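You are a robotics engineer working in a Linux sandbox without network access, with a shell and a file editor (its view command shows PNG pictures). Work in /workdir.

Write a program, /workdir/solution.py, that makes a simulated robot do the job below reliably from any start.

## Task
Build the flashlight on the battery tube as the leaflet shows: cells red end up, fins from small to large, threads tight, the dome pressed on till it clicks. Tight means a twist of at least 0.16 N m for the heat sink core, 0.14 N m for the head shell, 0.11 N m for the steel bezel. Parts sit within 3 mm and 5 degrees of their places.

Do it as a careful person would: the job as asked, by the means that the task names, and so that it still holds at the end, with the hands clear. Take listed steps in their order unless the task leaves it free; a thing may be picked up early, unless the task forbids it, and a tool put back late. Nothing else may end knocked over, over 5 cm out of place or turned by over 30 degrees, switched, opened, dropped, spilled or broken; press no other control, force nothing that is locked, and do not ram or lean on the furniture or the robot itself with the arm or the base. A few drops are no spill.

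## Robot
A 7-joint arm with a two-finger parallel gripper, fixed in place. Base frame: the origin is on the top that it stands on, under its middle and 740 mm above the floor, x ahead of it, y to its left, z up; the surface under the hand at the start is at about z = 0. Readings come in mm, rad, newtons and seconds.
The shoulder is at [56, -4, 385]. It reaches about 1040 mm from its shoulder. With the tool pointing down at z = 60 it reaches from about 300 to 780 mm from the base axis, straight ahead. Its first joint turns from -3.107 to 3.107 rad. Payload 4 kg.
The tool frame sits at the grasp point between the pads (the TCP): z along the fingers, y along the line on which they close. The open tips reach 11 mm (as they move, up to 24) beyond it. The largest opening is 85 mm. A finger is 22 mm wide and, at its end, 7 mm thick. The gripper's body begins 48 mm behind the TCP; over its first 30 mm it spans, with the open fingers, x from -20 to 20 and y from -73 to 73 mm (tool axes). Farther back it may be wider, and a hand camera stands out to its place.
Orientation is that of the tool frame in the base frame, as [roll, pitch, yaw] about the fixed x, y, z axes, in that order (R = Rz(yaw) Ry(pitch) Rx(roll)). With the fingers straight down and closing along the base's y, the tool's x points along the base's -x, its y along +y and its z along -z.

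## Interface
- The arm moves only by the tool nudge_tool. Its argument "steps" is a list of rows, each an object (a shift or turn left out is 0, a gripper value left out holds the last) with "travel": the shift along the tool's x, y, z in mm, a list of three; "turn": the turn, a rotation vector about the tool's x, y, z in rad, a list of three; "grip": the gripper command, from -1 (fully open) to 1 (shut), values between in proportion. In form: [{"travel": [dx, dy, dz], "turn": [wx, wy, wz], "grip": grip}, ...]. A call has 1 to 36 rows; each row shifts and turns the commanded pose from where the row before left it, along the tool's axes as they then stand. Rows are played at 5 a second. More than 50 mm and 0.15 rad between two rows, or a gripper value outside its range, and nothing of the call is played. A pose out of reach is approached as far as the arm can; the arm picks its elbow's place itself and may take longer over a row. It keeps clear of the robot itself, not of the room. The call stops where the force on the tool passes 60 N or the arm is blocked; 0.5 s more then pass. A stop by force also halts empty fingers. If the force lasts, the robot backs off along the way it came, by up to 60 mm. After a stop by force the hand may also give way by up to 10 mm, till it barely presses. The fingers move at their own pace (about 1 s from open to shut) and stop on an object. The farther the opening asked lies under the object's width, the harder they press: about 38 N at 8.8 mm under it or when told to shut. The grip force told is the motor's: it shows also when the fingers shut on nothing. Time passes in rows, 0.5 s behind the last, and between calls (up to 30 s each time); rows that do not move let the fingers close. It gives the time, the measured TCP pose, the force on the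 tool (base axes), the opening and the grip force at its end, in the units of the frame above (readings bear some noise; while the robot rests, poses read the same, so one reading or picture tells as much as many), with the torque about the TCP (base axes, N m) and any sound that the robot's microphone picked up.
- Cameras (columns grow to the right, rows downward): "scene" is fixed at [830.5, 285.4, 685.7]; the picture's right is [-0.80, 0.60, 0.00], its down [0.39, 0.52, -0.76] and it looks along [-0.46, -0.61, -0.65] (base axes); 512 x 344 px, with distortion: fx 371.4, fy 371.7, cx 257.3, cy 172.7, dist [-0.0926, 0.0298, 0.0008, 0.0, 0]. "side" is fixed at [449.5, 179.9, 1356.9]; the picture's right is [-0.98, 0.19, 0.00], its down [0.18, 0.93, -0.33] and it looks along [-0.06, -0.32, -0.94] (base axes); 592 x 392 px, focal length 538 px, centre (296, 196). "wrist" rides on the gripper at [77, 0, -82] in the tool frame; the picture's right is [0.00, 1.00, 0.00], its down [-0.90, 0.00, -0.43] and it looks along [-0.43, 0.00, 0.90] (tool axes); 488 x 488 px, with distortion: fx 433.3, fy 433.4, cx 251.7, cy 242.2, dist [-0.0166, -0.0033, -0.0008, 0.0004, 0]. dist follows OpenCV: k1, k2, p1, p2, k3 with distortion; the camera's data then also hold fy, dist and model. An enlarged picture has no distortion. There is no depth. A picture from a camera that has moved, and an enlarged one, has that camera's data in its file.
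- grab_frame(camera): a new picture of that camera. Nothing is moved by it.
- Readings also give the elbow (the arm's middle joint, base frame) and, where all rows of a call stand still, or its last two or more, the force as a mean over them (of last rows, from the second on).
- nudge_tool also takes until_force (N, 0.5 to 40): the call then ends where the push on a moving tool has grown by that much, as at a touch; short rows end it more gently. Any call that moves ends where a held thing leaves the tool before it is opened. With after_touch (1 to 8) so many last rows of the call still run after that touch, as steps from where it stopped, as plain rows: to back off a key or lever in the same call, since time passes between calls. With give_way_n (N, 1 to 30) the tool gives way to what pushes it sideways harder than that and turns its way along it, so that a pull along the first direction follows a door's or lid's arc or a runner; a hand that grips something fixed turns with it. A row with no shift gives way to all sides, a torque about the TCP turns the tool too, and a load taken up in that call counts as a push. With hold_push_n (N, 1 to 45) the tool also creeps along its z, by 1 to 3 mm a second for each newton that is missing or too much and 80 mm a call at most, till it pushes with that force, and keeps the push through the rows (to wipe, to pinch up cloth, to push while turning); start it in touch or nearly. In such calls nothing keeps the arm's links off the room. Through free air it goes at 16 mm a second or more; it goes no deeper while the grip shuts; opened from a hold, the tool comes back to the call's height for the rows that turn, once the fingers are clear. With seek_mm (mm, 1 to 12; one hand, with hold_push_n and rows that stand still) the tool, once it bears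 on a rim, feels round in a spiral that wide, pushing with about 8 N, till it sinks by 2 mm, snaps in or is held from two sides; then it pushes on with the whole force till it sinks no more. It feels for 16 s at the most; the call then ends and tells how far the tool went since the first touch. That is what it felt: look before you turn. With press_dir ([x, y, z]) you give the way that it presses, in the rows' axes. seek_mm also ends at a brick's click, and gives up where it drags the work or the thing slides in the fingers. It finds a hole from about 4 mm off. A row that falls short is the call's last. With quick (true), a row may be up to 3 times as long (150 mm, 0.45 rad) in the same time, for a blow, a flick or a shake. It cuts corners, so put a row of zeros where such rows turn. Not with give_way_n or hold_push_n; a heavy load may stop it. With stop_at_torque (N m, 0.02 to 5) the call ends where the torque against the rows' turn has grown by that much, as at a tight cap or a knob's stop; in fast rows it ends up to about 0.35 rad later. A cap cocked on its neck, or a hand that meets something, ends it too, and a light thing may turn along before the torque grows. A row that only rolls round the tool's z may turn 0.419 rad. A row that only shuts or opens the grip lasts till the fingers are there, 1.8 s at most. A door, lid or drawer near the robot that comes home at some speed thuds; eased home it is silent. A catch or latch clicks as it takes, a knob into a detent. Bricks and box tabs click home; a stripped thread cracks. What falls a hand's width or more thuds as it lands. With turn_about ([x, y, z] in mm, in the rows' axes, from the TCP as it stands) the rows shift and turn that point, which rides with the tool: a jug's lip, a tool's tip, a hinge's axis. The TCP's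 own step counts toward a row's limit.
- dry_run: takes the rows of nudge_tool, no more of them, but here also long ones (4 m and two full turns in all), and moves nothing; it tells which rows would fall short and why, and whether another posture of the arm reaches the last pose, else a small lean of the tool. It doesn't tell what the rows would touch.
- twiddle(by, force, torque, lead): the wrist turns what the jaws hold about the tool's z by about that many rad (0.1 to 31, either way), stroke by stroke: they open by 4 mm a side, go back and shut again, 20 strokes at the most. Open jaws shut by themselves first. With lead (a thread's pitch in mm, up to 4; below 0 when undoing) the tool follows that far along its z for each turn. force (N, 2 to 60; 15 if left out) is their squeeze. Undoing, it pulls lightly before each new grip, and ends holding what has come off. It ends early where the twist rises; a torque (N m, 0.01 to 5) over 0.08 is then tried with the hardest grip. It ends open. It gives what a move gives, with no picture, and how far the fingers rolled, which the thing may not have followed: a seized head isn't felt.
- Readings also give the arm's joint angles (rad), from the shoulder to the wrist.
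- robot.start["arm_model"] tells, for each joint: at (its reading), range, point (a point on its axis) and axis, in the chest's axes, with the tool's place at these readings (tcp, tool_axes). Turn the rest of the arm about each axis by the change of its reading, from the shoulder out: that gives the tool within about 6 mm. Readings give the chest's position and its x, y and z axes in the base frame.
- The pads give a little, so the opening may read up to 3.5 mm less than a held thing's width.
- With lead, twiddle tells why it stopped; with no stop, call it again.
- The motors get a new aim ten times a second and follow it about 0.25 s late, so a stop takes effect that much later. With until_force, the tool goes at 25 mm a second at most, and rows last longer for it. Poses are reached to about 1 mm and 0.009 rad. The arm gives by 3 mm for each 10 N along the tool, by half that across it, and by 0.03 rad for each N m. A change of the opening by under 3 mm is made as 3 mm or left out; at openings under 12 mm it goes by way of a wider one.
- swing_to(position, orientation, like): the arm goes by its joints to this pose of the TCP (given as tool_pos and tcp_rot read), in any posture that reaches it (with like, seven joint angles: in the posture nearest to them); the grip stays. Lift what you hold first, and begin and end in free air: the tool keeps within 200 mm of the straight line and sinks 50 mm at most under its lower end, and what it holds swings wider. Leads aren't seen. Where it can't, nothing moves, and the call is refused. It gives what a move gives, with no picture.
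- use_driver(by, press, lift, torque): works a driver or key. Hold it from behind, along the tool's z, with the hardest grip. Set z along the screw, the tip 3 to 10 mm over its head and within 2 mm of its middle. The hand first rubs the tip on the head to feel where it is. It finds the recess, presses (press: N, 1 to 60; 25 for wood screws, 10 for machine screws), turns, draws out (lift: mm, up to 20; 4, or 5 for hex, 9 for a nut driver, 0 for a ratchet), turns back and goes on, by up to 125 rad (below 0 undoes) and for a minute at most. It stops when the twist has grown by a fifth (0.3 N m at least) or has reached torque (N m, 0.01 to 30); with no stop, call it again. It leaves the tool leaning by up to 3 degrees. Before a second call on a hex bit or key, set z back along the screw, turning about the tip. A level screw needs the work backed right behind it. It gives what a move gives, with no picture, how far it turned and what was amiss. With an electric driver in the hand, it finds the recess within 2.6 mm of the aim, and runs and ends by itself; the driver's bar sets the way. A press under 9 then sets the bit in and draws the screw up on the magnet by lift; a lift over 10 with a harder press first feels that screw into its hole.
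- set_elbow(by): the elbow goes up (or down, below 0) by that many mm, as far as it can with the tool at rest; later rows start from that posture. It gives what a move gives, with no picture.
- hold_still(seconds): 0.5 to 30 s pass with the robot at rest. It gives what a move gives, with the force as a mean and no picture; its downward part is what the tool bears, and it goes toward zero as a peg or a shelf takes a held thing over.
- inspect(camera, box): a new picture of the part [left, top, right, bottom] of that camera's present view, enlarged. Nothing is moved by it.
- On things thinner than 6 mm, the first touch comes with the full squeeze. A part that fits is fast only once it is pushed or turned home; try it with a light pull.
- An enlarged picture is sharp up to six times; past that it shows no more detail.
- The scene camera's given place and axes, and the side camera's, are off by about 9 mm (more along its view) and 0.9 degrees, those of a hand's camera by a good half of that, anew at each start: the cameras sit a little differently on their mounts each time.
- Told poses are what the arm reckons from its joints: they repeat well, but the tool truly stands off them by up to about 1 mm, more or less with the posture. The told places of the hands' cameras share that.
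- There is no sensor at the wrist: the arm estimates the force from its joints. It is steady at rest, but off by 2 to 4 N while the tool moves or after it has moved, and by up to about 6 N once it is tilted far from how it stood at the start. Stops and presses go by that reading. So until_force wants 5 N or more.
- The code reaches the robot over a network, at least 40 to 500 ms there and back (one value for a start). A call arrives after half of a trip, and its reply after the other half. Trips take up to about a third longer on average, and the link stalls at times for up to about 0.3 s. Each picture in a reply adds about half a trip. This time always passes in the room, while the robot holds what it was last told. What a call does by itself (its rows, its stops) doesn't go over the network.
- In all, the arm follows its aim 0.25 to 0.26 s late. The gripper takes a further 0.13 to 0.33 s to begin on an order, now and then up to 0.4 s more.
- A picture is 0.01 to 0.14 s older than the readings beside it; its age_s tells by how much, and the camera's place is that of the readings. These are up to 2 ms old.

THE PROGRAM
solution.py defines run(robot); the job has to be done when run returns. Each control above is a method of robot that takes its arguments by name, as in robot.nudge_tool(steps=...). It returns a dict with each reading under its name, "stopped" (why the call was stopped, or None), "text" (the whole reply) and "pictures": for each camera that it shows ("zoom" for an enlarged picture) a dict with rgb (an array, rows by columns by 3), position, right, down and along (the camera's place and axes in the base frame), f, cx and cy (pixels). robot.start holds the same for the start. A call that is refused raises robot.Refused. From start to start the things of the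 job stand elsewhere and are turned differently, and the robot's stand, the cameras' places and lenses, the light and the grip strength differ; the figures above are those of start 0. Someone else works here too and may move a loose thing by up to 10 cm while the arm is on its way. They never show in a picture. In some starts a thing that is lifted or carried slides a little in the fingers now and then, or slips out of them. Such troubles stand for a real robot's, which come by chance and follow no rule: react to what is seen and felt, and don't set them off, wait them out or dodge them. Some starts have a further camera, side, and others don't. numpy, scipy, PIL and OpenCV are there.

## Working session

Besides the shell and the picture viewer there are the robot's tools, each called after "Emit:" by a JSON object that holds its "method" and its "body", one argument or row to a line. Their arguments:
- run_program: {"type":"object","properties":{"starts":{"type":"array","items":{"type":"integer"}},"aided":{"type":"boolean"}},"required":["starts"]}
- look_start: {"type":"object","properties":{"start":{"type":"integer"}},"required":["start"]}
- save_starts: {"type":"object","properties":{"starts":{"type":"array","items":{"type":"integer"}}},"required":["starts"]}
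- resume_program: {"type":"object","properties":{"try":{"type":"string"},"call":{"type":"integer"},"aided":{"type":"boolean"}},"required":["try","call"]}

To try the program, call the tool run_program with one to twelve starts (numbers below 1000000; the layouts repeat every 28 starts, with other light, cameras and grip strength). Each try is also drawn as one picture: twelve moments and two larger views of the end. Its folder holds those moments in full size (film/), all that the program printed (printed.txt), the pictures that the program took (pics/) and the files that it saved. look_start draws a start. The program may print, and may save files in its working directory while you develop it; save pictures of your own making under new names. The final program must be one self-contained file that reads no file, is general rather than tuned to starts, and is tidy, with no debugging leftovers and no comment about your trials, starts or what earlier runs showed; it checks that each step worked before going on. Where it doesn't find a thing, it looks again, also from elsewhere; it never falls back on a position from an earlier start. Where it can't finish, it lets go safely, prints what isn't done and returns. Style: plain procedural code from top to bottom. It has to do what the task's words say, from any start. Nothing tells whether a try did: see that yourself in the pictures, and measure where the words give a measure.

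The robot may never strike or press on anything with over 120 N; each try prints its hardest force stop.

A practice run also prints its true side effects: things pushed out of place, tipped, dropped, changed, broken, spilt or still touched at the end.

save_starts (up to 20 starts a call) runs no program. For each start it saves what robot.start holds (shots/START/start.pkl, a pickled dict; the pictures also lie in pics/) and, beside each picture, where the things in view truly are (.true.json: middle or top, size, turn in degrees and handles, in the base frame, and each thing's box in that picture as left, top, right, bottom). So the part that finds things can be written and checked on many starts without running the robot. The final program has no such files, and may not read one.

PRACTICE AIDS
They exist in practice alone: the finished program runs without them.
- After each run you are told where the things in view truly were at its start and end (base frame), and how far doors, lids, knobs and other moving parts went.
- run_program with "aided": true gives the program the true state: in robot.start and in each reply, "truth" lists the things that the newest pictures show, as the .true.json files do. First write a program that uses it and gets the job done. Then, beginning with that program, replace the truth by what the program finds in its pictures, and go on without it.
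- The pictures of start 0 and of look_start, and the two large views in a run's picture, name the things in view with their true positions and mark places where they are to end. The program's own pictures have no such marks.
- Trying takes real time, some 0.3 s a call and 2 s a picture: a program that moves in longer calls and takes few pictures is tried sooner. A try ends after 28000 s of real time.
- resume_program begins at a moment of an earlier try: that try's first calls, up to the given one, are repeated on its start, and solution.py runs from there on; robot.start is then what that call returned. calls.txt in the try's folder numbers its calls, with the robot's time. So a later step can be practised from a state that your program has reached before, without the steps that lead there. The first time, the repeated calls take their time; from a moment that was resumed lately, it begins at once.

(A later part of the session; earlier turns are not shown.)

View /workdir/dev/m0.png

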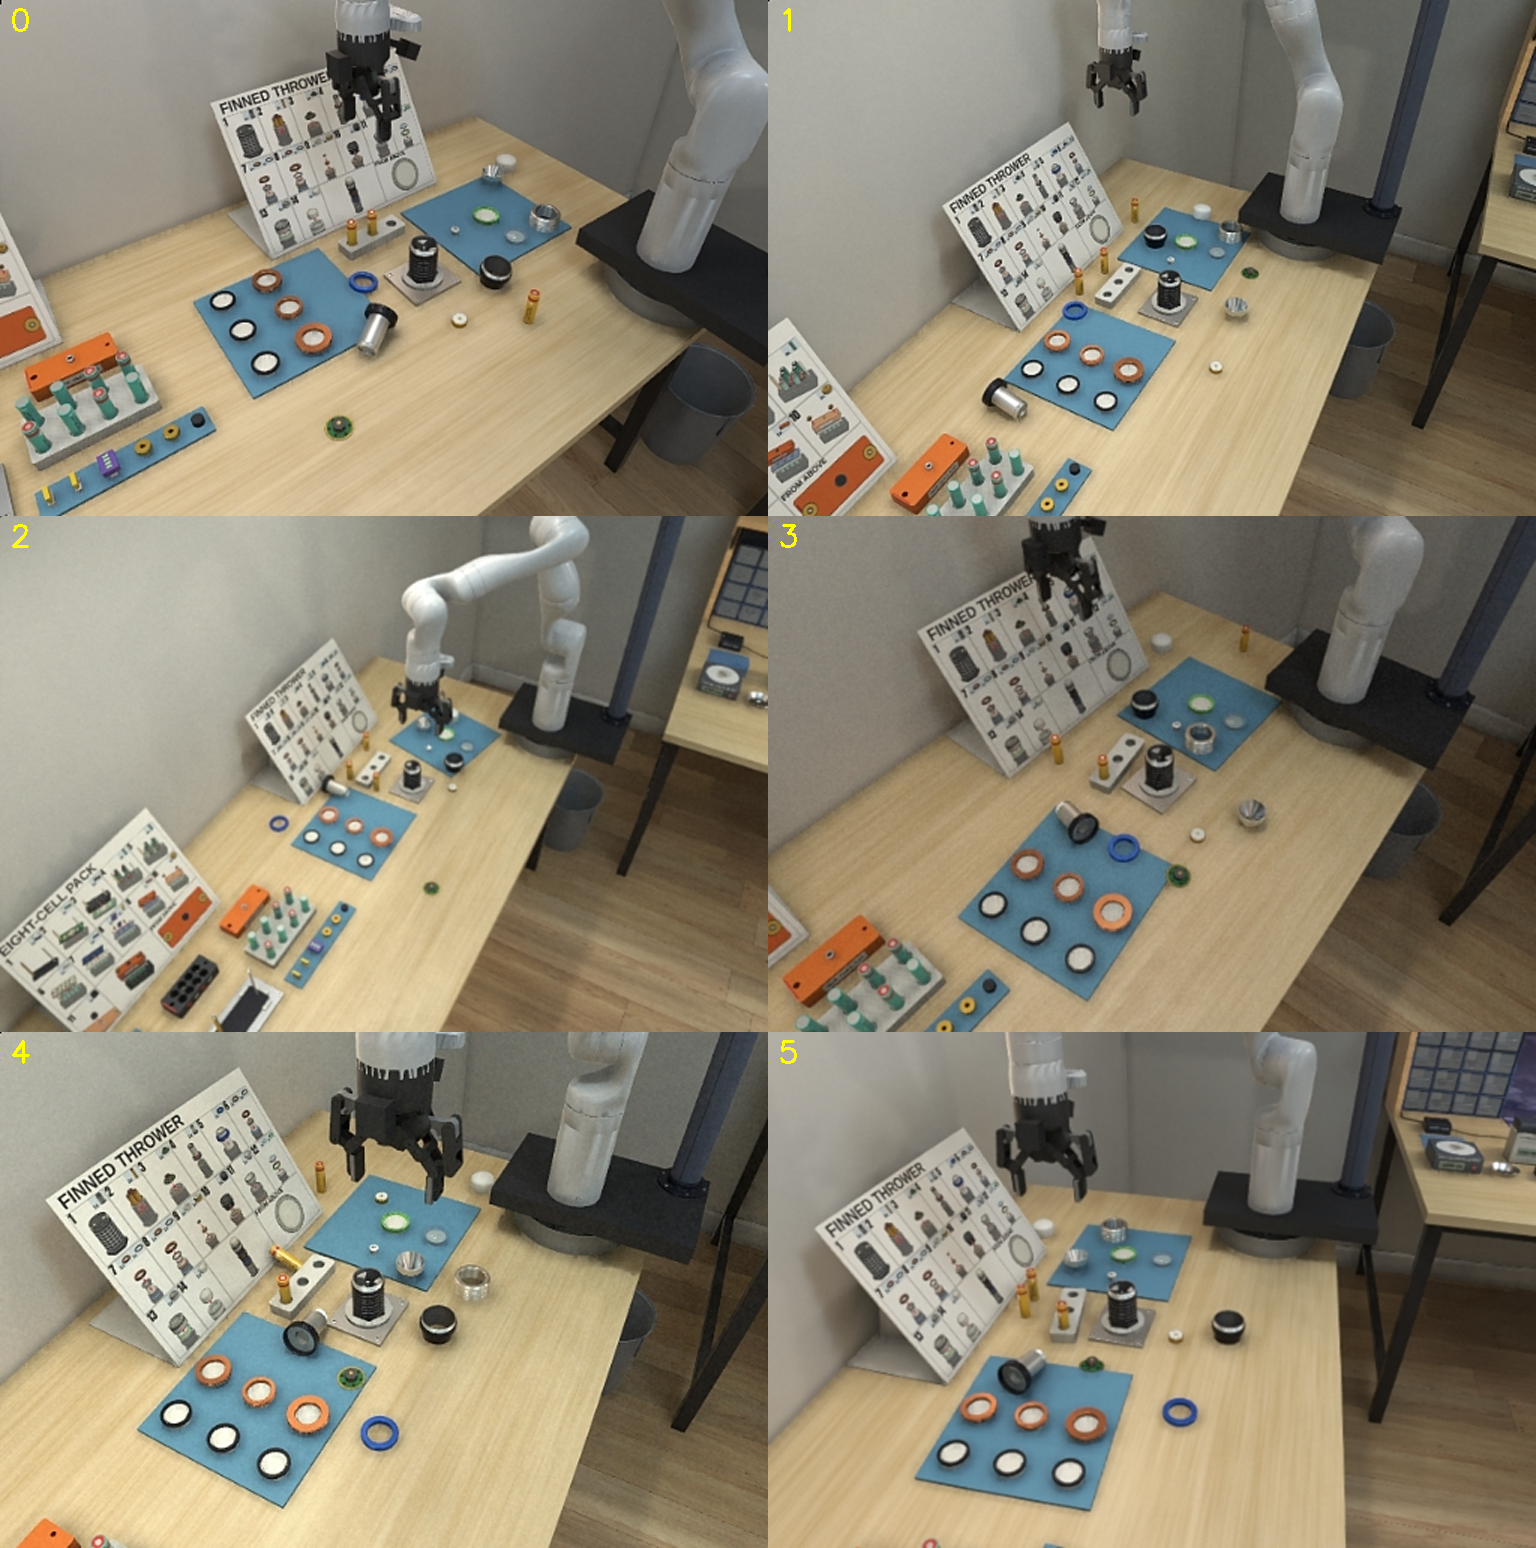

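View /workdir/dev/m18.png

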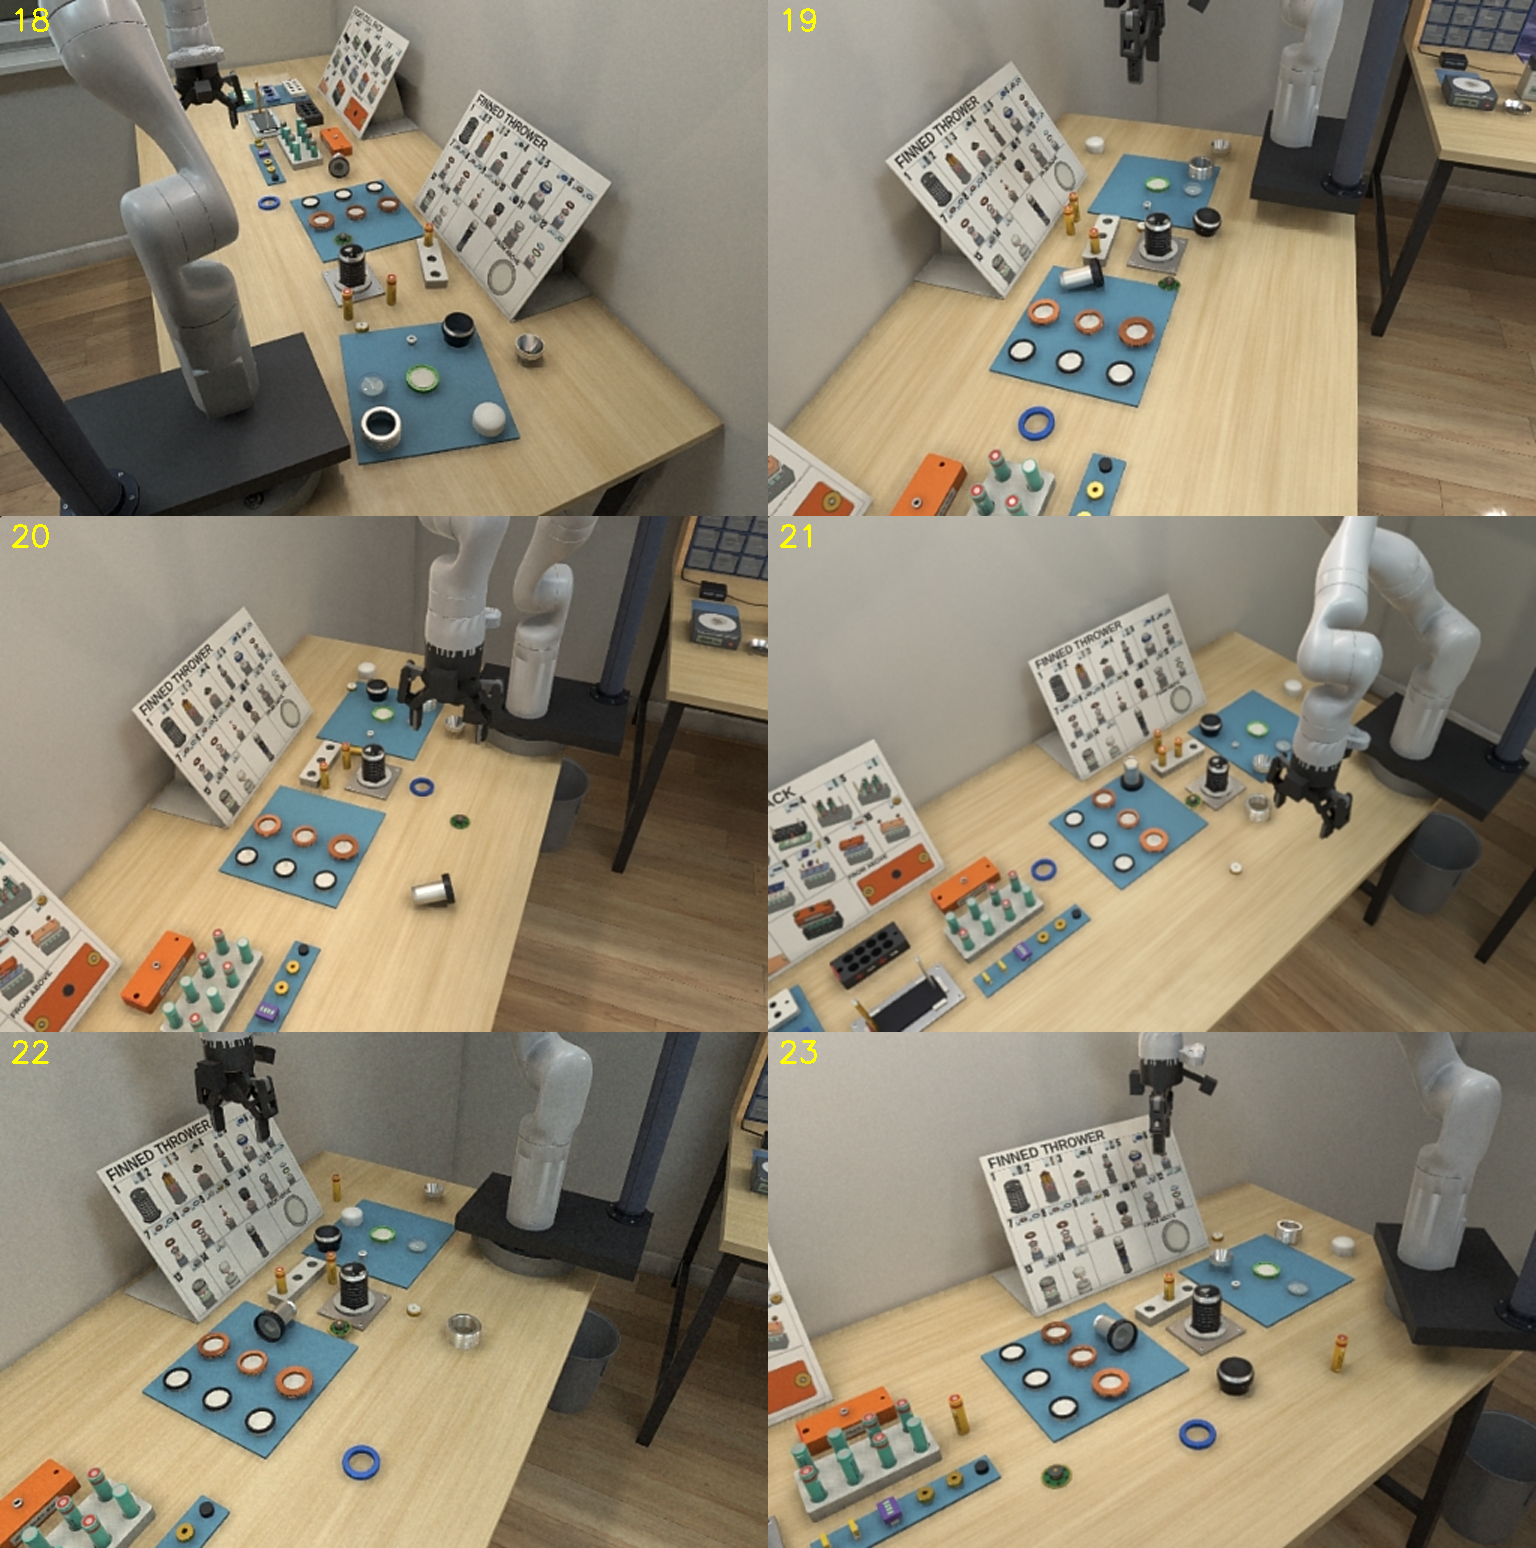

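```bash
cd /workdir; cat > solution.py <<'E'
import numpy as np, cv2
from scipy.spatial.transform import Rotation as Rot
def save(n,p):
    cv2.imwrite(n+'.png',p['rgb'][:,:,::-1])
    print(n,p['rgb'].shape,{k:v for k,v in p.items() if k!='rgb'})
def run(robot):
    print(robot.start.get('truth'))
    # look at the leaflet with the hand camera
    R=Rot.from_euler('xyz',[-np.pi,0,-np.pi]).as_matrix()
    R=Rot.from_euler('z',-np.pi/2).as_matrix()@R
    R=Rot.from_euler('x',-0.45).as_matrix()@R
    r=robot.swing_to(position=[350,-330,330],orientation=list(Rot.from_matrix(R).as_euler('xyz')))
    print(r['text'])
    r=robot.grab_frame(camera='wrist'); save('w',r['pictures']['wrist'])
    for i,b in enumerate([[0,0,244,244],[244,0,488,244],[0,160,244,404],[244,160,488,404]]):
        r=robot.inspect(camera='wrist',box=b); save(f'z{i}',r['pictures']['zoom'])
    print(r['text'])
E
```

```text
(no output)
```

Emit:
{"method": "run_program", "body": {
  "starts": [0],
  "aided": true
}}

```text
start 0: the program ran to its end; ended at 12 s after 6 calls; force stops 0; side effects: none; picture: runs/004_start0/film.png
truly, at the start (base frame, mm): yellow cell middle [406.0, -414.0, 38.0], turned -177.0 degrees; yellow cell middle [358.0, -417.0, 38.0], turned -137.0 degrees; yellow cell middle [270.0, -89.0, 33.0], turned -133.0 degrees; driver board middle [635.0, -105.0, 7.0], turned 36.0 degrees; dimmer ring middle [444.0, -323.0, 9.0], turned -33.0 degrees; spacer ring middle [669.0, -257.0, 17.0], turned 179.0 degrees; small copper fin middle [584.0, -337.0, 18.0], turned 179.0 degrees; spacer ring middle [668.0, -339.0, 17.0], turned 179.0 degrees; medium copper fin middle [583.0, -419.0, 18.0], turned 179.0 degrees; spacer ring middle [667.0, -421.0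, 17.0], turned 179.0 degrees; large copper fin middle [585.0, -255.0, 18.0], turned 179.0 degrees; led pill middle [367.0, -155.0, 7.0], turned 94.0 degrees; reflector middle [30.0, -422.0, 22.0], turned 156.0 degrees; glow gasket middle [135.0, -333.0, 15.0], turned -180.0 degrees; domed lens middle [135.0, -251.0, 19.0], turned -180.0 degrees; heat sink core middle [503.0, -205.0, 25.0], turned 106.0 degrees
truly, at the end (base frame, mm): yellow cell middle [406.0, -414.0, 38.0], turned -177.0 degrees; yellow cell middle [358.0, -417.0, 38.0], turned -137.0 degrees; yellow cell middle [270.0, -89.0, 33.0], turned -133.0 degrees; driver board middle [635.0, -105.0, 7.0], turned 36.0 degrees; dimmer ring middle [444.0, -323.0, 9.0], turned -33.0 degrees; spacer ring middle [669.0, -257.0, 17.0], turned 179.0 degrees; small copper fin middle [584.0, -337.0, 18.0], turned 179.0 degrees; spacer ring middle [668.0, -339.0, 17.0], turned 179.0 degrees; medium copper fin middle [583.0, -419.0, 18.0], turned 179.0 degrees; spacer ring middle [667.0, -421.0, 17.0], turned 179.0 degrees; large copper fin middle [585.0, -255.0, 18.0], turned 179.0 degrees; led pill middle [367.0, -155.0, 7.0], turned 94.0 degrees; reflector middle [30.0, -422.0, 22.0], turned 156.0 degrees; glow gasket middle [135.0, -333.0, 15.0], turned -180.0 degrees; domed lens middle [135.0, -251.0, 19.0], turned -180.0 degrees; heat sink core middle [503.0, -205.0, 25.0], turned 106.0 degrees
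179.0, 'tilt': 0, 'foot_top_z': [14.0, 22.0]}, {'name': 'led pill', 'centre': [367.0, -155.0, 7.0], 'size': [26.0, 26.0, 14.0], 'yaw': 94.0, 'tilt': 0, 'foot_top_z': [0.0, 15.0]}, {'name': 'reflector', 'centre': [30.0, -422.0, 22.0], 'size': [48.0, 48.0, 32.0], 'yaw': 156.0, 'tilt': 0, 'foot_top_z': [6.0, 38.0]}, {'name': 'glow gasket', 'centre': [135.0, -333.0, 15.0], 'size': [52.0, 52.0, 8.0], 'yaw': -180.0, 'tilt': 0, 'foot_top_z': [11.0, 19.0]}, {'name': 'domed lens', 'centre': [135.0, -251.0, 19.0], 'size': [47.0, 47.0, 11.0], 'yaw': -180.0, 'tilt': 0, 'foot_top_z': [14.0, 25.0]}, {'name': 'heat sink core', 'centre': [503.0, -205.0, 25.0], 'size': [54.0, 54.0, 71.0], 'yaw': 106.0, 'tilt': 106, 'foot_top_z': [-21.0, 72.0]}]
time: 11.9
tool_pos: [350.1, -329.5, 330.3]
tcp_rot: [3.138, 0.448, 1.571]
force: [0.0, -1.5, 0.5]
ft_torque: [0.22, -0.16, -0.1]
gripper_width: 85.2
grip_force: 0.1
joint angles: [-1.087, 0.286, -0.609, 1.958, 0.759, 0.857, 1.602]
elbow: [108.3, -105.0, 789.0]
chest position: [-0.0, -0.0, 384.7]
chest axes: [[1.0, 0.0, 0.0], [0.0, 1.0, 0.0], [0.0, 0.0, 1.0]]
w (488, 488, 3) {'position': array([ 350.3, -225.9,  370.3]), 'right': array([ 1.0e+00, -6.0e-04,  3.3e-03]), 'down': array([-0.003 , -0.626 ,  0.7798]), 'along': array([ 0.0016, -0.7798, -0.626 ]), 'f': 433.3, 'cx': 251.7, 'cy': 242.2, 'fy': 433.4, 'dist': array([-0.0166, -0.0033, -0.0008,  0.0004,  0.    ]), 'model': 'radial', 'age_s': 0.13}
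z0 (488, 488, 3) {'position': array([ 350.3, -225.9,  370.3]), 'right': array([ 1.0e+00, -8.0e-04,  3.4e-03]), 'down': array([-0.0032, -0.626 ,  0.7798]), 'along': array([ 0.0015, -0.7798, -0.626 ]), 'f': 855.5, 'cx': 503.1, 'cy': 483.7, 'age_s': 0.116}
z1 (488, 488, 3) {'position': array([ 350.4, -225.9,  370.3]), 'right': array([ 1.0e+00, -9.0e-04,  3.5e-03]), 'down': array([-0.0033, -0.626 ,  0.7798]), 'along': array([ 0.0015, -0.7798, -0.626 ]), 'f': 858.1, 'cx': 15.3, 'cy': 484.0, 'age_s': 0.125}
z2 (488, 488, 3) {'position': array([ 350.4, -225.9,  370.3]), 'right': array([ 1.    , -0.001 ,  0.0035]), 'down': array([-0.0034, -0.626 ,  0.7799]), 'along': array([ 0.0014, -0.7799, -0.626 ]), 'f': 857.5, 'cx': 503.2, 'cy': 163.8, 'age_s': 0.135}
z3 (488, 488, 3) {'position': array([ 350.4, -225.9,  370.3]), 'right': array([ 1.    , -0.001 ,  0.0036]), 'down': array([-0.0034, -0.626 ,  0.7799]), 'along': array([ 0.0014, -0.7799, -0.626 ]), 'f': 859.9, 'cx': 15.3, 'cy': 163.8, 'age_s': 0.121}
1.98 times; it has an f, cx and cy of its own
```

```bash
cd /workdir; ls -R runs/004_start0; cat runs/004_start0/calls.txt; head -c 1500 runs/004_start0/printed.txt; python3 -c "
import cv2,numpy as np
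d='runs/004_start0/'
import glob
f=sorted(glob.glob(d+'**/z?.png',recursive=True)); print(f)
I=[cv2.imread(x) for x in f]
im=np.vstack([np.hstack(I[:2]),np.hstack(I[2:])])
cv2.imwrite('dev/a.png',im[::-1,::-1])
"
```

```text
runs/004_start0:
calls.txt
film
film.png
pics
printed.txt
solution.py
w.png
z0.png
z1.png
z2.png
z3.png

runs/004_start0/film:
00_0s.png
01_0s.png
02_0s.png
03_12s.png
04_12s.png
05_12s.png
06_12s.png
07_12s.png
08_12s.png
09_12s.png
10_12s.png
11_12s.png

runs/004_start0/pics:
000_scene.json
000_scene.png
000_side.json
000_side.png
000_wrist.json
000_wrist.png
003_wrist.json
003_wrist.png
004_zoom.json
004_zoom.png
005_zoom.json
005_zoom.png
006_zoom.json
006_zoom.png
007_zoom.json
007_zoom.png
1 11.9 s swing_to
2 12.0 s grab_frame
3 12.1 s inspect
4 12.2 s inspect
5 12.3 s inspect
6 12.4 s inspect
[{'name': 'yellow cell', 'centre': [406.0, -414.0, 38.0], 'size': [18.0, 18.0, 65.0], 'yaw': -177.0, 'tilt': 0, 'foot_top_z': [5.0, 70.0]}, {'name': 'yellow cell', 'centre': [358.0, -417.0, 38.0], 'size': [18.0, 18.0, 65.0], 'yaw': -137.0, 'tilt': 0, 'foot_top_z': [5.0, 70.0]}, {'name': 'yellow cell', 'centre': [270.0, -89.0, 33.0], 'size': [18.0, 18.0, 65.0], 'yaw': -133.0, 'tilt': 0, 'foot_top_z': [0.0, 65.0]}, {'name': 'driver board', 'centre': [635.0, -105.0, 7.0], 'size': [41.0, 41.0, 14.0], 'yaw': 36.0, 'tilt': 0, 'foot_top_z': [0.0, 14.0]}, {'name': 'dimmer ring', 'centre': [444.0, -323.0, 9.0], 'size': [52.0, 52.0, 10.0], 'yaw': -33.0, 'tilt': 9, 'foot_top_z': [-1.0, 19.0]}, {'name': 'spacer ring', 'centre': [669.0, -257.0, 17.0], 'size': [44.0, 44.0, 5.0], 'yaw': 179.0, 'tilt': 0, 'foot_top_z': [14.0, 19.0]}, {'name': 'small copper fin', 'centre': [584.0, -337.0, 18.0], 'size': [47.0, 47.0, 8.0], 'yaw': 179.0, 'tilt': 0, 'foot_top_z': [14.0, 22.0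]}, {'name': 'spacer ring', 'centre': [668.0, -339.0, 17.0], 'size': [44.0, 44.0, 5.0], 'yaw': 179.0, 'tilt': 0, 'foot_top_z': [14.0, 19.0]}, {'name': 'medium copper fin', 'centre': [583.0, -419.0, 18.0], 'size': [52.0, 52.0, 8.0], 'yaw': 179.0, 'tilt': 0, 'foot_top_z': [14.0, 22.0]}, {'name': 'spacer ring', 'centre': [667.0, -421.0, 17.0], 'size': [44.0, 44.0, 5.0], 'yaw': 179.0, 'tilt': 0, 'foot_top_z': [14.0, 19.0]}, {'name': 'large copper fin', 'centre': [585.0, -255.0, 18.0], 'size': [58.0, 58.0, 8.0], 'yaw': 179.0, 'til['runs/004_start0/z0.png', 'runs/004_start0/z1.png', 'runs/004_start0/z2.png', 'runs/004_start0/z3.png']
```

View /workdir/dev/a.png

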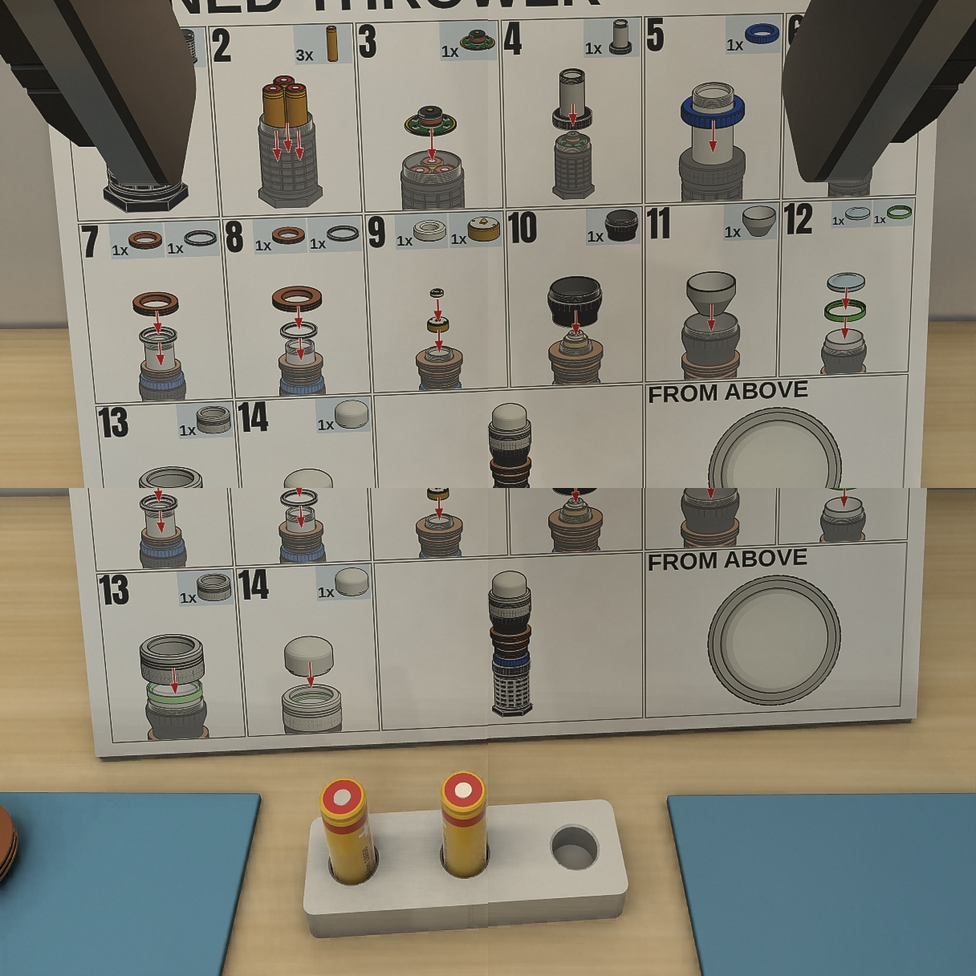

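```bash
cd /workdir; cat > dev/lib0.py <<'E'
import numpy as np, cv2, pickle
from scipy.spatial.transform import Rotation as Rot
def save(n,p):
    pickle.dump(p,open(n+'.pkl','wb'))
    cv2.imwrite(n+'.png',p['rgb'][:,:,::-1])
def Rz(a): return Rot.from_euler('z',a).as_matrix()
def Ry(a): return Rot.from_euler('y',a).as_matrix()
def Rx(a): return Rot.from_euler('x',a).as_matrix()
DOWN=np.diag([-1.,1,-1])
def eul(R): return [float(v) for v in Rot.from_matrix(R).as_euler('xyz')]
def proj(p,X):
    d=np.asarray(X,float)-p['position']
    z=d@p['along']
    return np.stack([p['f']*(d@p['right'])/z+p['cx'],p['f']*(d@p['down'])/z+p['cy']],-1)
def lookat(robot,X,az,el,dist):
    # camera looks at X, heading az, pitched down by el
    al=np.array([np.cos(az)*np.cos(el),np.sin(az)*np.cos(el),-np.sin(el)])
    tilt=np.pi/2-np.arcsin(0.4303)-el
    R=Rz(az)@Ry(-tilt)@DOWN
    P=np.array(X)-dist*al-R@np.array([77,0,-82])
    r=robot.swing_to(position=[float(v) for v in P],orientation=eul(R))
    return r
def zoom(robot,p,X,size,n):
    u=proj(p,X); d=np.linalg.norm(np.array(X)-p['position']); h=max(41,size/2*p['f']/d)
    u=np.clip(u,h,488-h)
    r=robot.inspect(camera='wrist',box=[int(u[0]-h),int(u[1]-h),int(u[0]+h),int(u[1]+h)]); save(n,r['pictures']['zoom'])
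E
cat dev/lib0.py > solution.py; cat >> solution.py <<'E'
def run(robot):
    R=Rx(-0.45)@Rz(-np.pi/2)@DOWN
    r=robot.swing_to(position=[350,-350,370],orientation=eul(R))
    r=robot.grab_frame(camera='wrist'); p=r['pictures']['wrist']; save('w',p)
    k=0
    for y in (230,130):
        for x in (350,270,190,110,30):
            r=robot.inspect(camera='wrist',box=[x,y,x+110,y+110]); save(f'z{k}',r['pictures']['zoom']);k+=1
    for y in (50,):
        for x in (350,270,190):
            r=robot.inspect(camera='wrist',box=[x,y,x+110,y+110]); save(f'z{k}',r['pictures']['zoom']);k+=1
E
cat > dev/grid.py <<'E'
import sys,cv2,numpy as np,glob
# grid.py out cols size [flip] files...
out,cols,size=sys.argv[1],int(sys.argv[2]),int(sys.argv[3]); fs=sys.argv[4:]
flip=fs[0]=='flip'
if flip: fs=fs[1:]
I=[]
for f in fs:
    im=cv2.imread(f)
    if flip: im=im[::-1,::-1].copy()
    s=size/max(im.shape[:2]); im=cv2.resize(im,None,fx=s,fy=s,interpolation=cv2.INTER_AREA if s<1 else cv2.INTER_CUBIC)
    c=np.zeros((size,size,3),np.uint8); c[:im.shape[0],:im.shape[1]]=im[:size,:size]
    cv2.putText(c,f.split('/')[-1][:-4],(4,16),0,0.5,(0,255,255),1); I.append(c)
while len(I)%cols: I.append(I[0]*0)
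cv2.imwrite(out,np.vstack([np.hstack(I[i:i+cols]) for i in range(0,len(I),cols)]))
E
```

```text
(no output)
```

Emit:
{"method": "run_program", "body": {
  "starts": [0]
}}

```text
start 0: the program ran to its end; ended at 14 s after 15 calls; force stops 0; side effects: none; picture: runs/005_start0/film.png
truly, at the start (base frame, mm): yellow cell middle [406.0, -414.0, 38.0], turned -177.0 degrees; yellow cell middle [358.0, -417.0, 38.0], turned -137.0 degrees; yellow cell middle [270.0, -89.0, 33.0], turned -133.0 degrees; driver board middle [635.0, -105.0, 7.0], turned 36.0 degrees; dimmer ring middle [444.0, -323.0, 9.0], turned -33.0 degrees; spacer ring middle [669.0, -257.0, 17.0], turned 179.0 degrees; small copper fin middle [584.0, -337.0, 18.0], turned 179.0 degrees; spacer ring middle [668.0, -339.0, 17.0], turned 179.0 degrees; medium copper fin middle [583.0, -419.0, 18.0], turned 179.0 degrees; spacer ring middle [667.0, -421.0, 17.0], turned 179.0 degrees; large copper fin middle [585.0, -255.0, 18.0], turned 179.0 degrees; led pill middle [367.0, -155.0, 7.0], turned 94.0 degrees; reflector middle [30.0, -422.0, 22.0], turned 156.0 degrees; glow gasket middle [135.0, -333.0, 15.0], turned -180.0 degrees; domed lens middle [135.0, -251.0, 19.0], turned -180.0 degrees; heat sink core middle [503.0, -205.0, 25.0], turned 106.0 degrees
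truly, at the end (base frame, mm): yellow cell middle [406.0, -414.0, 38.0], turned -177.0 degrees; yellow cell middle [358.0, -417.0, 38.0], turned -137.0 degrees; yellow cell middle [270.0, -89.0, 33.0], turned -133.0 degrees; driver board middle [635.0, -105.0, 7.0], turned 36.0 degrees; dimmer ring middle [444.0, -323.0, 9.0], turned -33.0 degrees; spacer ring middle [669.0, -257.0, 17.0], turned 179.0 degrees; small copper fin middle [584.0, -337.0, 18.0], turned 179.0 degrees; spacer ring middle [668.0, -339.0, 17.0], turned 179.0 degrees; medium copper fin middle [583.0, -419.0, 18.0], turned 179.0 degrees; spacer ring middle [667.0, -421.0, 17.0], turned 179.0 degrees; large copper fin middle [585.0, -255.0, 18.0], turned 179.0 degrees; led pill middle [367.0, -155.0, 7.0], turned 94.0 degrees; reflector middle [30.0, -422.0, 22.0], turned 156.0 degrees; glow gasket middle [135.0, -333.0, 15.0], turned -180.0 degrees; domed lens middle [135.0, -251.0, 19.0], turned -180.0 degrees; heat sink core middle [503.0, -205.0, 25.0], turned 106.0 degrees
```

```bash
cd /workdir; d=runs/005_start0; python3 dev/grid.py dev/a.png 4 400 flip $d/z{0,1,2,3,4,5,6,7,8,10,11,12}.png
```

```text
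(no output)
```

View /workdir/dev/a.png

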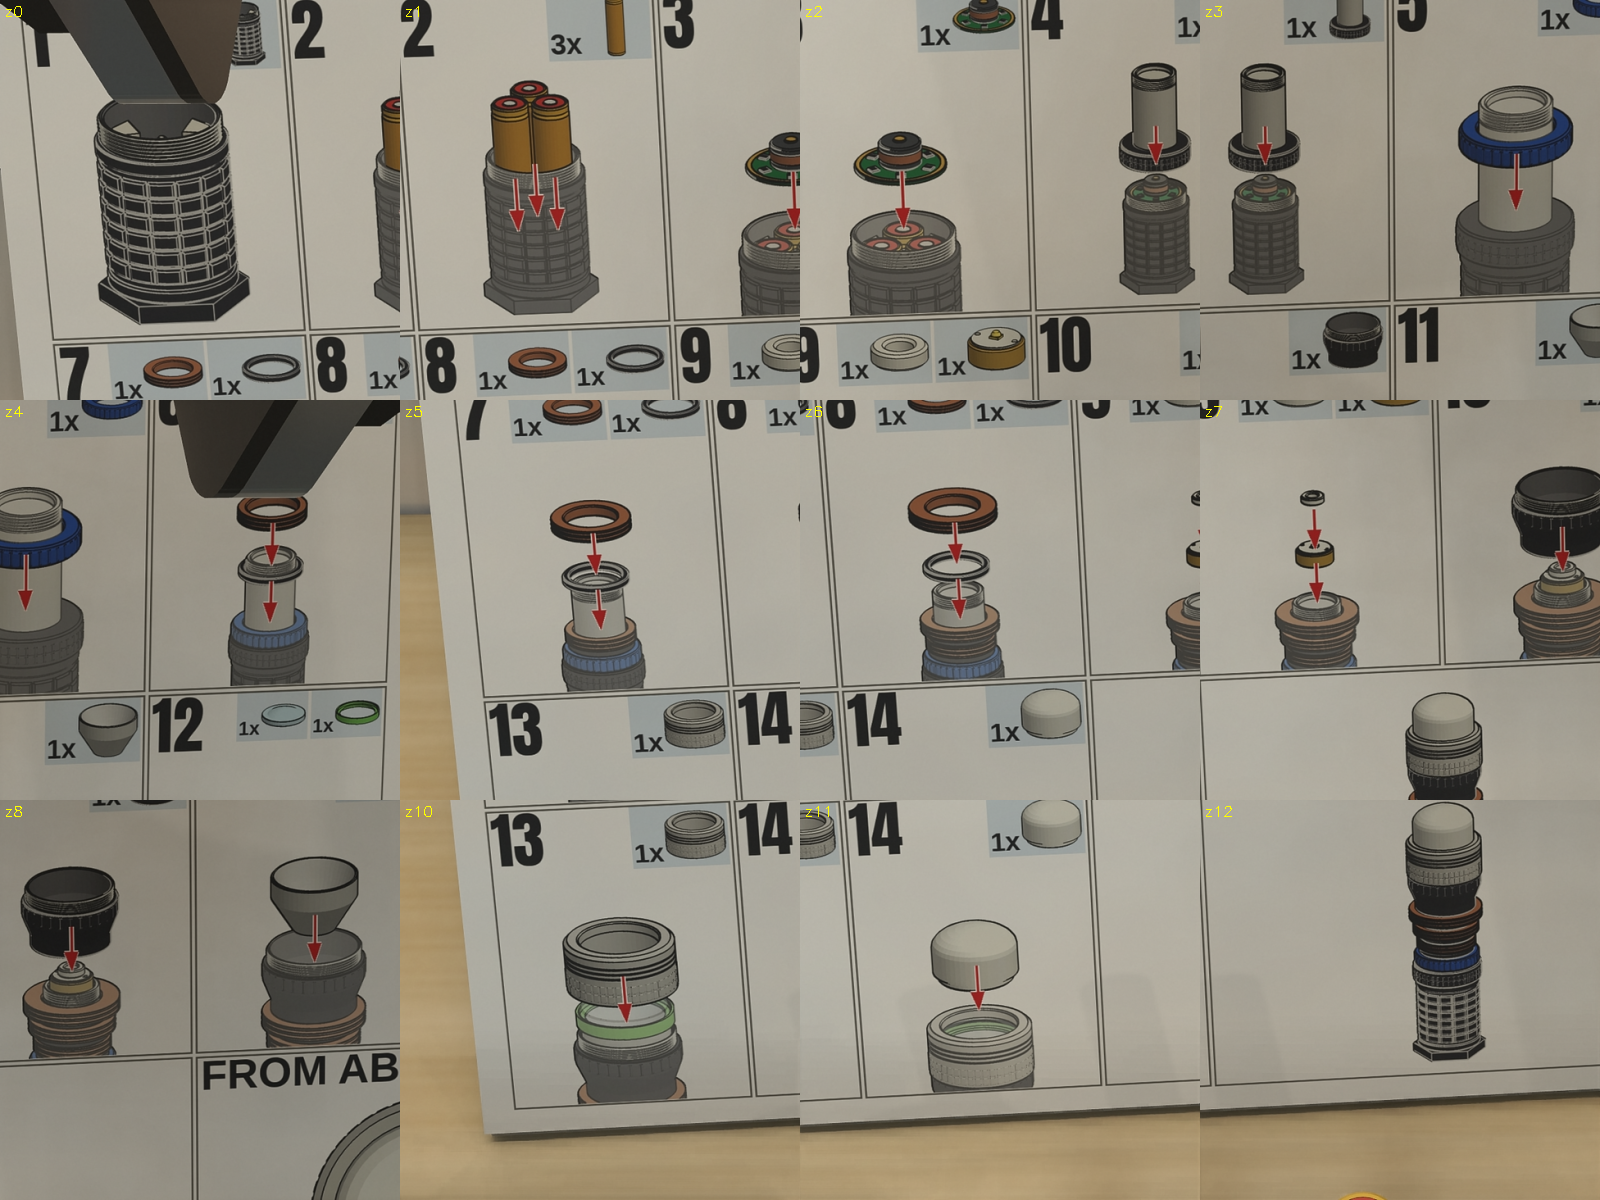

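```bash
cd /workdir; python3 - <<'E'
import pickle,numpy as np,cv2
st=pickle.load(open('shots/0/start.pkl','rb'))
def back(p,u,z):
    K=np.array([[p['f'],0,p['cx']],[0,p.get('fy',p['f']),p['cy']],[0,0,1]])
    x=cv2.undistortPoints(np.array([[u]],float),K,p.get('dist',np.zeros(5)))[0,0]
    d=p['along']+x[0]*p['right']+x[1]*p['down']; return p['position']+d*(z-p['position'][2])/d[2]
p=st['pictures']['scene']
for n,u,z in [('tube',(424,280),10),('shell',(495,272),18),('bezel',(544,218),20),('dome',(506,163),12),('cring',(455,230),17),('gasket',(486,215),17),('refl',(492,174),22)]:
    print(n,back(p,np.array(u)/1.5,z))
print(back(st['pictures']['wrist'],(374,68),5))
E
```

```text
tube [ 337.87760013 -255.66008885   10.        ]
shell [ 228.21432718 -188.47751507   18.        ]
bezel [  32.74807452 -242.28497803   20.        ]
dome [ -72.84576339 -446.52897777   12.        ]
cring [ 201.62355772 -323.95348845   17.        ]
gasket [ 117.14222791 -322.94094914   17.        ]
refl [   1.04262938 -421.23637925   22.        ]
[ 344.05010841 -275.9069754     5.        ]
```

```bash
cd /workdir; cat dev/lib0.py > solution.py; cat >> solution.py <<'E'
def run(robot):
    seen=set()
    L=[('tube',[348,-278,45],0,130),('core',[503,-205,25],0,110),('fin',[585,-255,15],0,80),('spacer',[669,-257,15],0,80),('board',[635,-105,7],0,70),
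       ('pill',[367,-155,7],0,60),('shell',[243,-198,18],-1,100),('cring',[219,-333,12],-1,50),('gasket',[135,-333,12],-1.2,80),('lens',[135,-251,12],-1.2,80),
       ('bezel',[53,-250,20],-1.5,100),('refl',[30,-422,22],-1.5,90),('dome',[-45,-448,15],-1.6,90)]
    for n,X,az,size in L:
        for k,el in enumerate((1.5,0.9)):
            try:
                lookat(robot,X,az,el,280)
            except robot.Refused as e:
                print(n,k,e); continue
            r=robot.grab_frame(camera='wrist'); p=r['pictures']['wrist']; save(f'{n}_w{k}',p)
            for t in r['truth']:
                key=(t['name'],tuple(t['centre']))
                if key not in seen: seen.add(key); print(t)
            zoom(robot,p,X,size,f'{n}_{k}')
E
```

```text
(no output)
```

Emit:
{"method": "run_program", "body": {
  "starts": [0],
  "aided": true
}}

```text
start 0: the program ran to its end; ended at 83 s after 68 calls; force stops 0; side effects: none; picture: runs/006_start0/film.png
truly, at the start (base frame, mm): yellow cell middle [406.0, -414.0, 38.0], turned -177.0 degrees; yellow cell middle [358.0, -417.0, 38.0], turned -137.0 degrees; yellow cell middle [270.0, -89.0, 33.0], turned -133.0 degrees; driver board middle [635.0, -105.0, 7.0], turned 36.0 degrees; dimmer ring middle [444.0, -323.0, 9.0], turned -33.0 degrees; spacer ring middle [669.0, -257.0, 17.0], turned 179.0 degrees; small copper fin middle [584.0, -337.0, 18.0], turned 179.0 degrees; spacer ring middle [668.0, -339.0, 17.0], turned 179.0 degrees; medium copper fin middle [583.0, -419.0, 18.0], turned 179.0 degrees; spacer ring middle [667.0, -421.0, 17.0], turned 179.0 degrees; large copper fin middle [585.0, -255.0, 18.0], turned 179.0 degrees; led pill middle [367.0, -155.0, 7.0], turned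 94.0 degrees; reflector middle [30.0, -422.0, 22.0], turned 156.0 degrees; glow gasket middle [135.0, -333.0, 15.0], turned -180.0 degrees; domed lens middle [135.0, -251.0, 19.0], turned -180.0 degrees; heat sink core middle [503.0, -205.0, 25.0], turned 106.0 degrees
truly, at the end (base frame, mm): yellow cell middle [406.0, -414.0, 38.0], turned -177.0 degrees; yellow cell middle [358.0, -417.0, 38.0], turned -137.0 degrees; yellow cell middle [270.0, -89.0, 33.0], turned -133.0 degrees; driver board middle [635.0, -105.0, 7.0], turned 36.0 degrees; dimmer ring middle [444.0, -323.0, 9.0], turned -33.0 degrees; spacer ring middle [669.0, -257.0, 17.0], turned 179.0 degrees; small copper fin middle [584.0, -337.0, 18.0], turned 179.0 degrees; spacer ring middle [668.0, -339.0, 17.0], turned 179.0 degrees; medium copper fin middle [583.0, -419.0, 18.0], turned 179.0 degrees; spacer ring middle [667.0, -421.0, 17.0], turned 179.0 degrees; large copper fin middle [585.0, -255.0, 18.0], turned 179.0 degrees; led pill middle [367.0, -155.0, 7.0], turned 94.0 degrees; reflector middle [30.0, -422.0, 22.0], turned 156.0 degrees; glow gasket middle [135.0, -333.0, 15.0], turned -180.0 degrees; domed lens middle [135.0, -251.0, 19.0], turned -180.0 degrees; heat sink core middle [503.0, -205.0, 25.0], turned 106.0 degrees
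, 65.0], 'yaw': -177.0, 'tilt': 0, 'foot_top_z': [5.0, 70.0]}
{'name': 'yellow cell', 'centre': [358.0, -417.0, 38.0], 'size': [18.0, 18.0, 65.0], 'yaw': -137.0, 'tilt': 0, 'foot_top_z': [5.0, 70.0]}
{'name': 'yellow cell', 'centre': [270.0, -89.0, 33.0], 'size': [18.0, 18.0, 65.0], 'yaw': -133.0, 'tilt': 0, 'foot_top_z': [0.0, 65.0]}
{'name': 'driver board', 'centre': [635.0, -105.0, 7.0], 'size': [41.0, 41.0, 14.0], 'yaw': 36.0, 'tilt': 0, 'foot_top_z': [0.0, 14.0]}
{'name': 'dimmer ring', 'centre': [444.0, -323.0, 9.0], 'size': [52.0, 52.0, 10.0], 'yaw': -33.0, 'tilt': 9, 'foot_top_z': [-1.0, 19.0]}
{'name': 'spacer ring', 'centre': [669.0, -257.0, 17.0], 'size': [44.0, 44.0, 5.0], 'yaw': 179.0, 'tilt': 0, 'foot_top_z': [14.0, 19.0]}
{'name': 'small copper fin', 'centre': [584.0, -337.0, 18.0], 'size': [47.0, 47.0, 8.0], 'yaw': 179.0, 'tilt': 0, 'foot_top_z': [14.0, 22.0]}
{'name': 'spacer ring', 'centre': [668.0, -339.0, 17.0], 'size': [44.0, 44.0, 5.0], 'yaw': 179.0, 'tilt': 0, 'foot_top_z': [14.0, 19.0]}
{'name': 'medium copper fin', 'centre': [583.0, -419.0, 18.0], 'size': [52.0, 52.0, 8.0], 'yaw': 179.0, 'tilt': 0, 'foot_top_z': [14.0, 22.0]}
{'name': 'spacer ring', 'centre': [667.0, -421.0, 17.0], 'size': [44.0, 44.0, 5.0], 'yaw': 179.0, 'tilt': 0, 'foot_top_z': [14.0, 19.0]}
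{'name': 'large copper fin', 'centre': [585.0, -255.0, 18.0], 'size': [58.0, 58.0, 8.0], 'yaw': 179.0, 'tilt': 0, 'foot_top_z': [14.0, 22.0]}
{'name': 'led pill', 'centre': [367.0, -155.0, 7.0], 'size': [26.0, 26.0, 14.0], 'yaw': 94.0, 'tilt': 0, 'foot_top_z': [0.0, 15.0]}
{'name': 'centring ring', 'centre': [219.0, -333.0, 17.0], 'size': [16.0, 15.0, 5.0], 'yaw': -180.0, 'tilt': 0, 'foot_top_z': [14.0, 19.0]}
{'name': 'reflector', 'centre': [30.0, -422.0, 22.0], 'size': [48.0, 48.0, 32.0], 'yaw': 156.0, 'tilt': 0, 'foot_top_z': [6.0, 38.0]}
{'name': 'glow gasket', 'centre': [135.0, -333.0, 15.0], 'size': [52.0, 52.0, 8.0], 'yaw': -180.0, 'tilt': 0, 'foot_top_z': [11.0, 19.0]}
{'name': 'domed lens', 'centre': [135.0, -251.0, 19.0], 'size': [47.0, 47.0, 11.0], 'yaw': -180.0, 'tilt': 0, 'foot_top_z': [14.0, 25.0]}
{'name': 'heat sink core', 'centre': [503.0, -205.0, 25.0], 'size': [54.0, 54.0, 71.0], 'yaw': 106.0, 'tilt': 106, 'foot_top_z': [-21.0, 72.0]}
spacer 0 it found no way there; nothing moved
shell 1 it found no way there; nothing moved
gasket 1 it found no way there; nothing moved
lens 1 it found no way there; nothing moved
bezel 1 it found no way there; nothing moved
```

```bash
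cd /workdir; d=runs/006_start0; python3 dev/grid.py dev/a.png 4 400 $d/{tube,core,fin,board,pill}_?.png $d/spacer_1.png $d/shell_0.png; python3 dev/grid.py dev/b.png 4 400 $d/{cring,gasket,lens,bezel,refl,dome}_?.png $d/bezel_w0.png $d/gasket_w0.png $d/shell_w0.png
```

```text
(no output)
```

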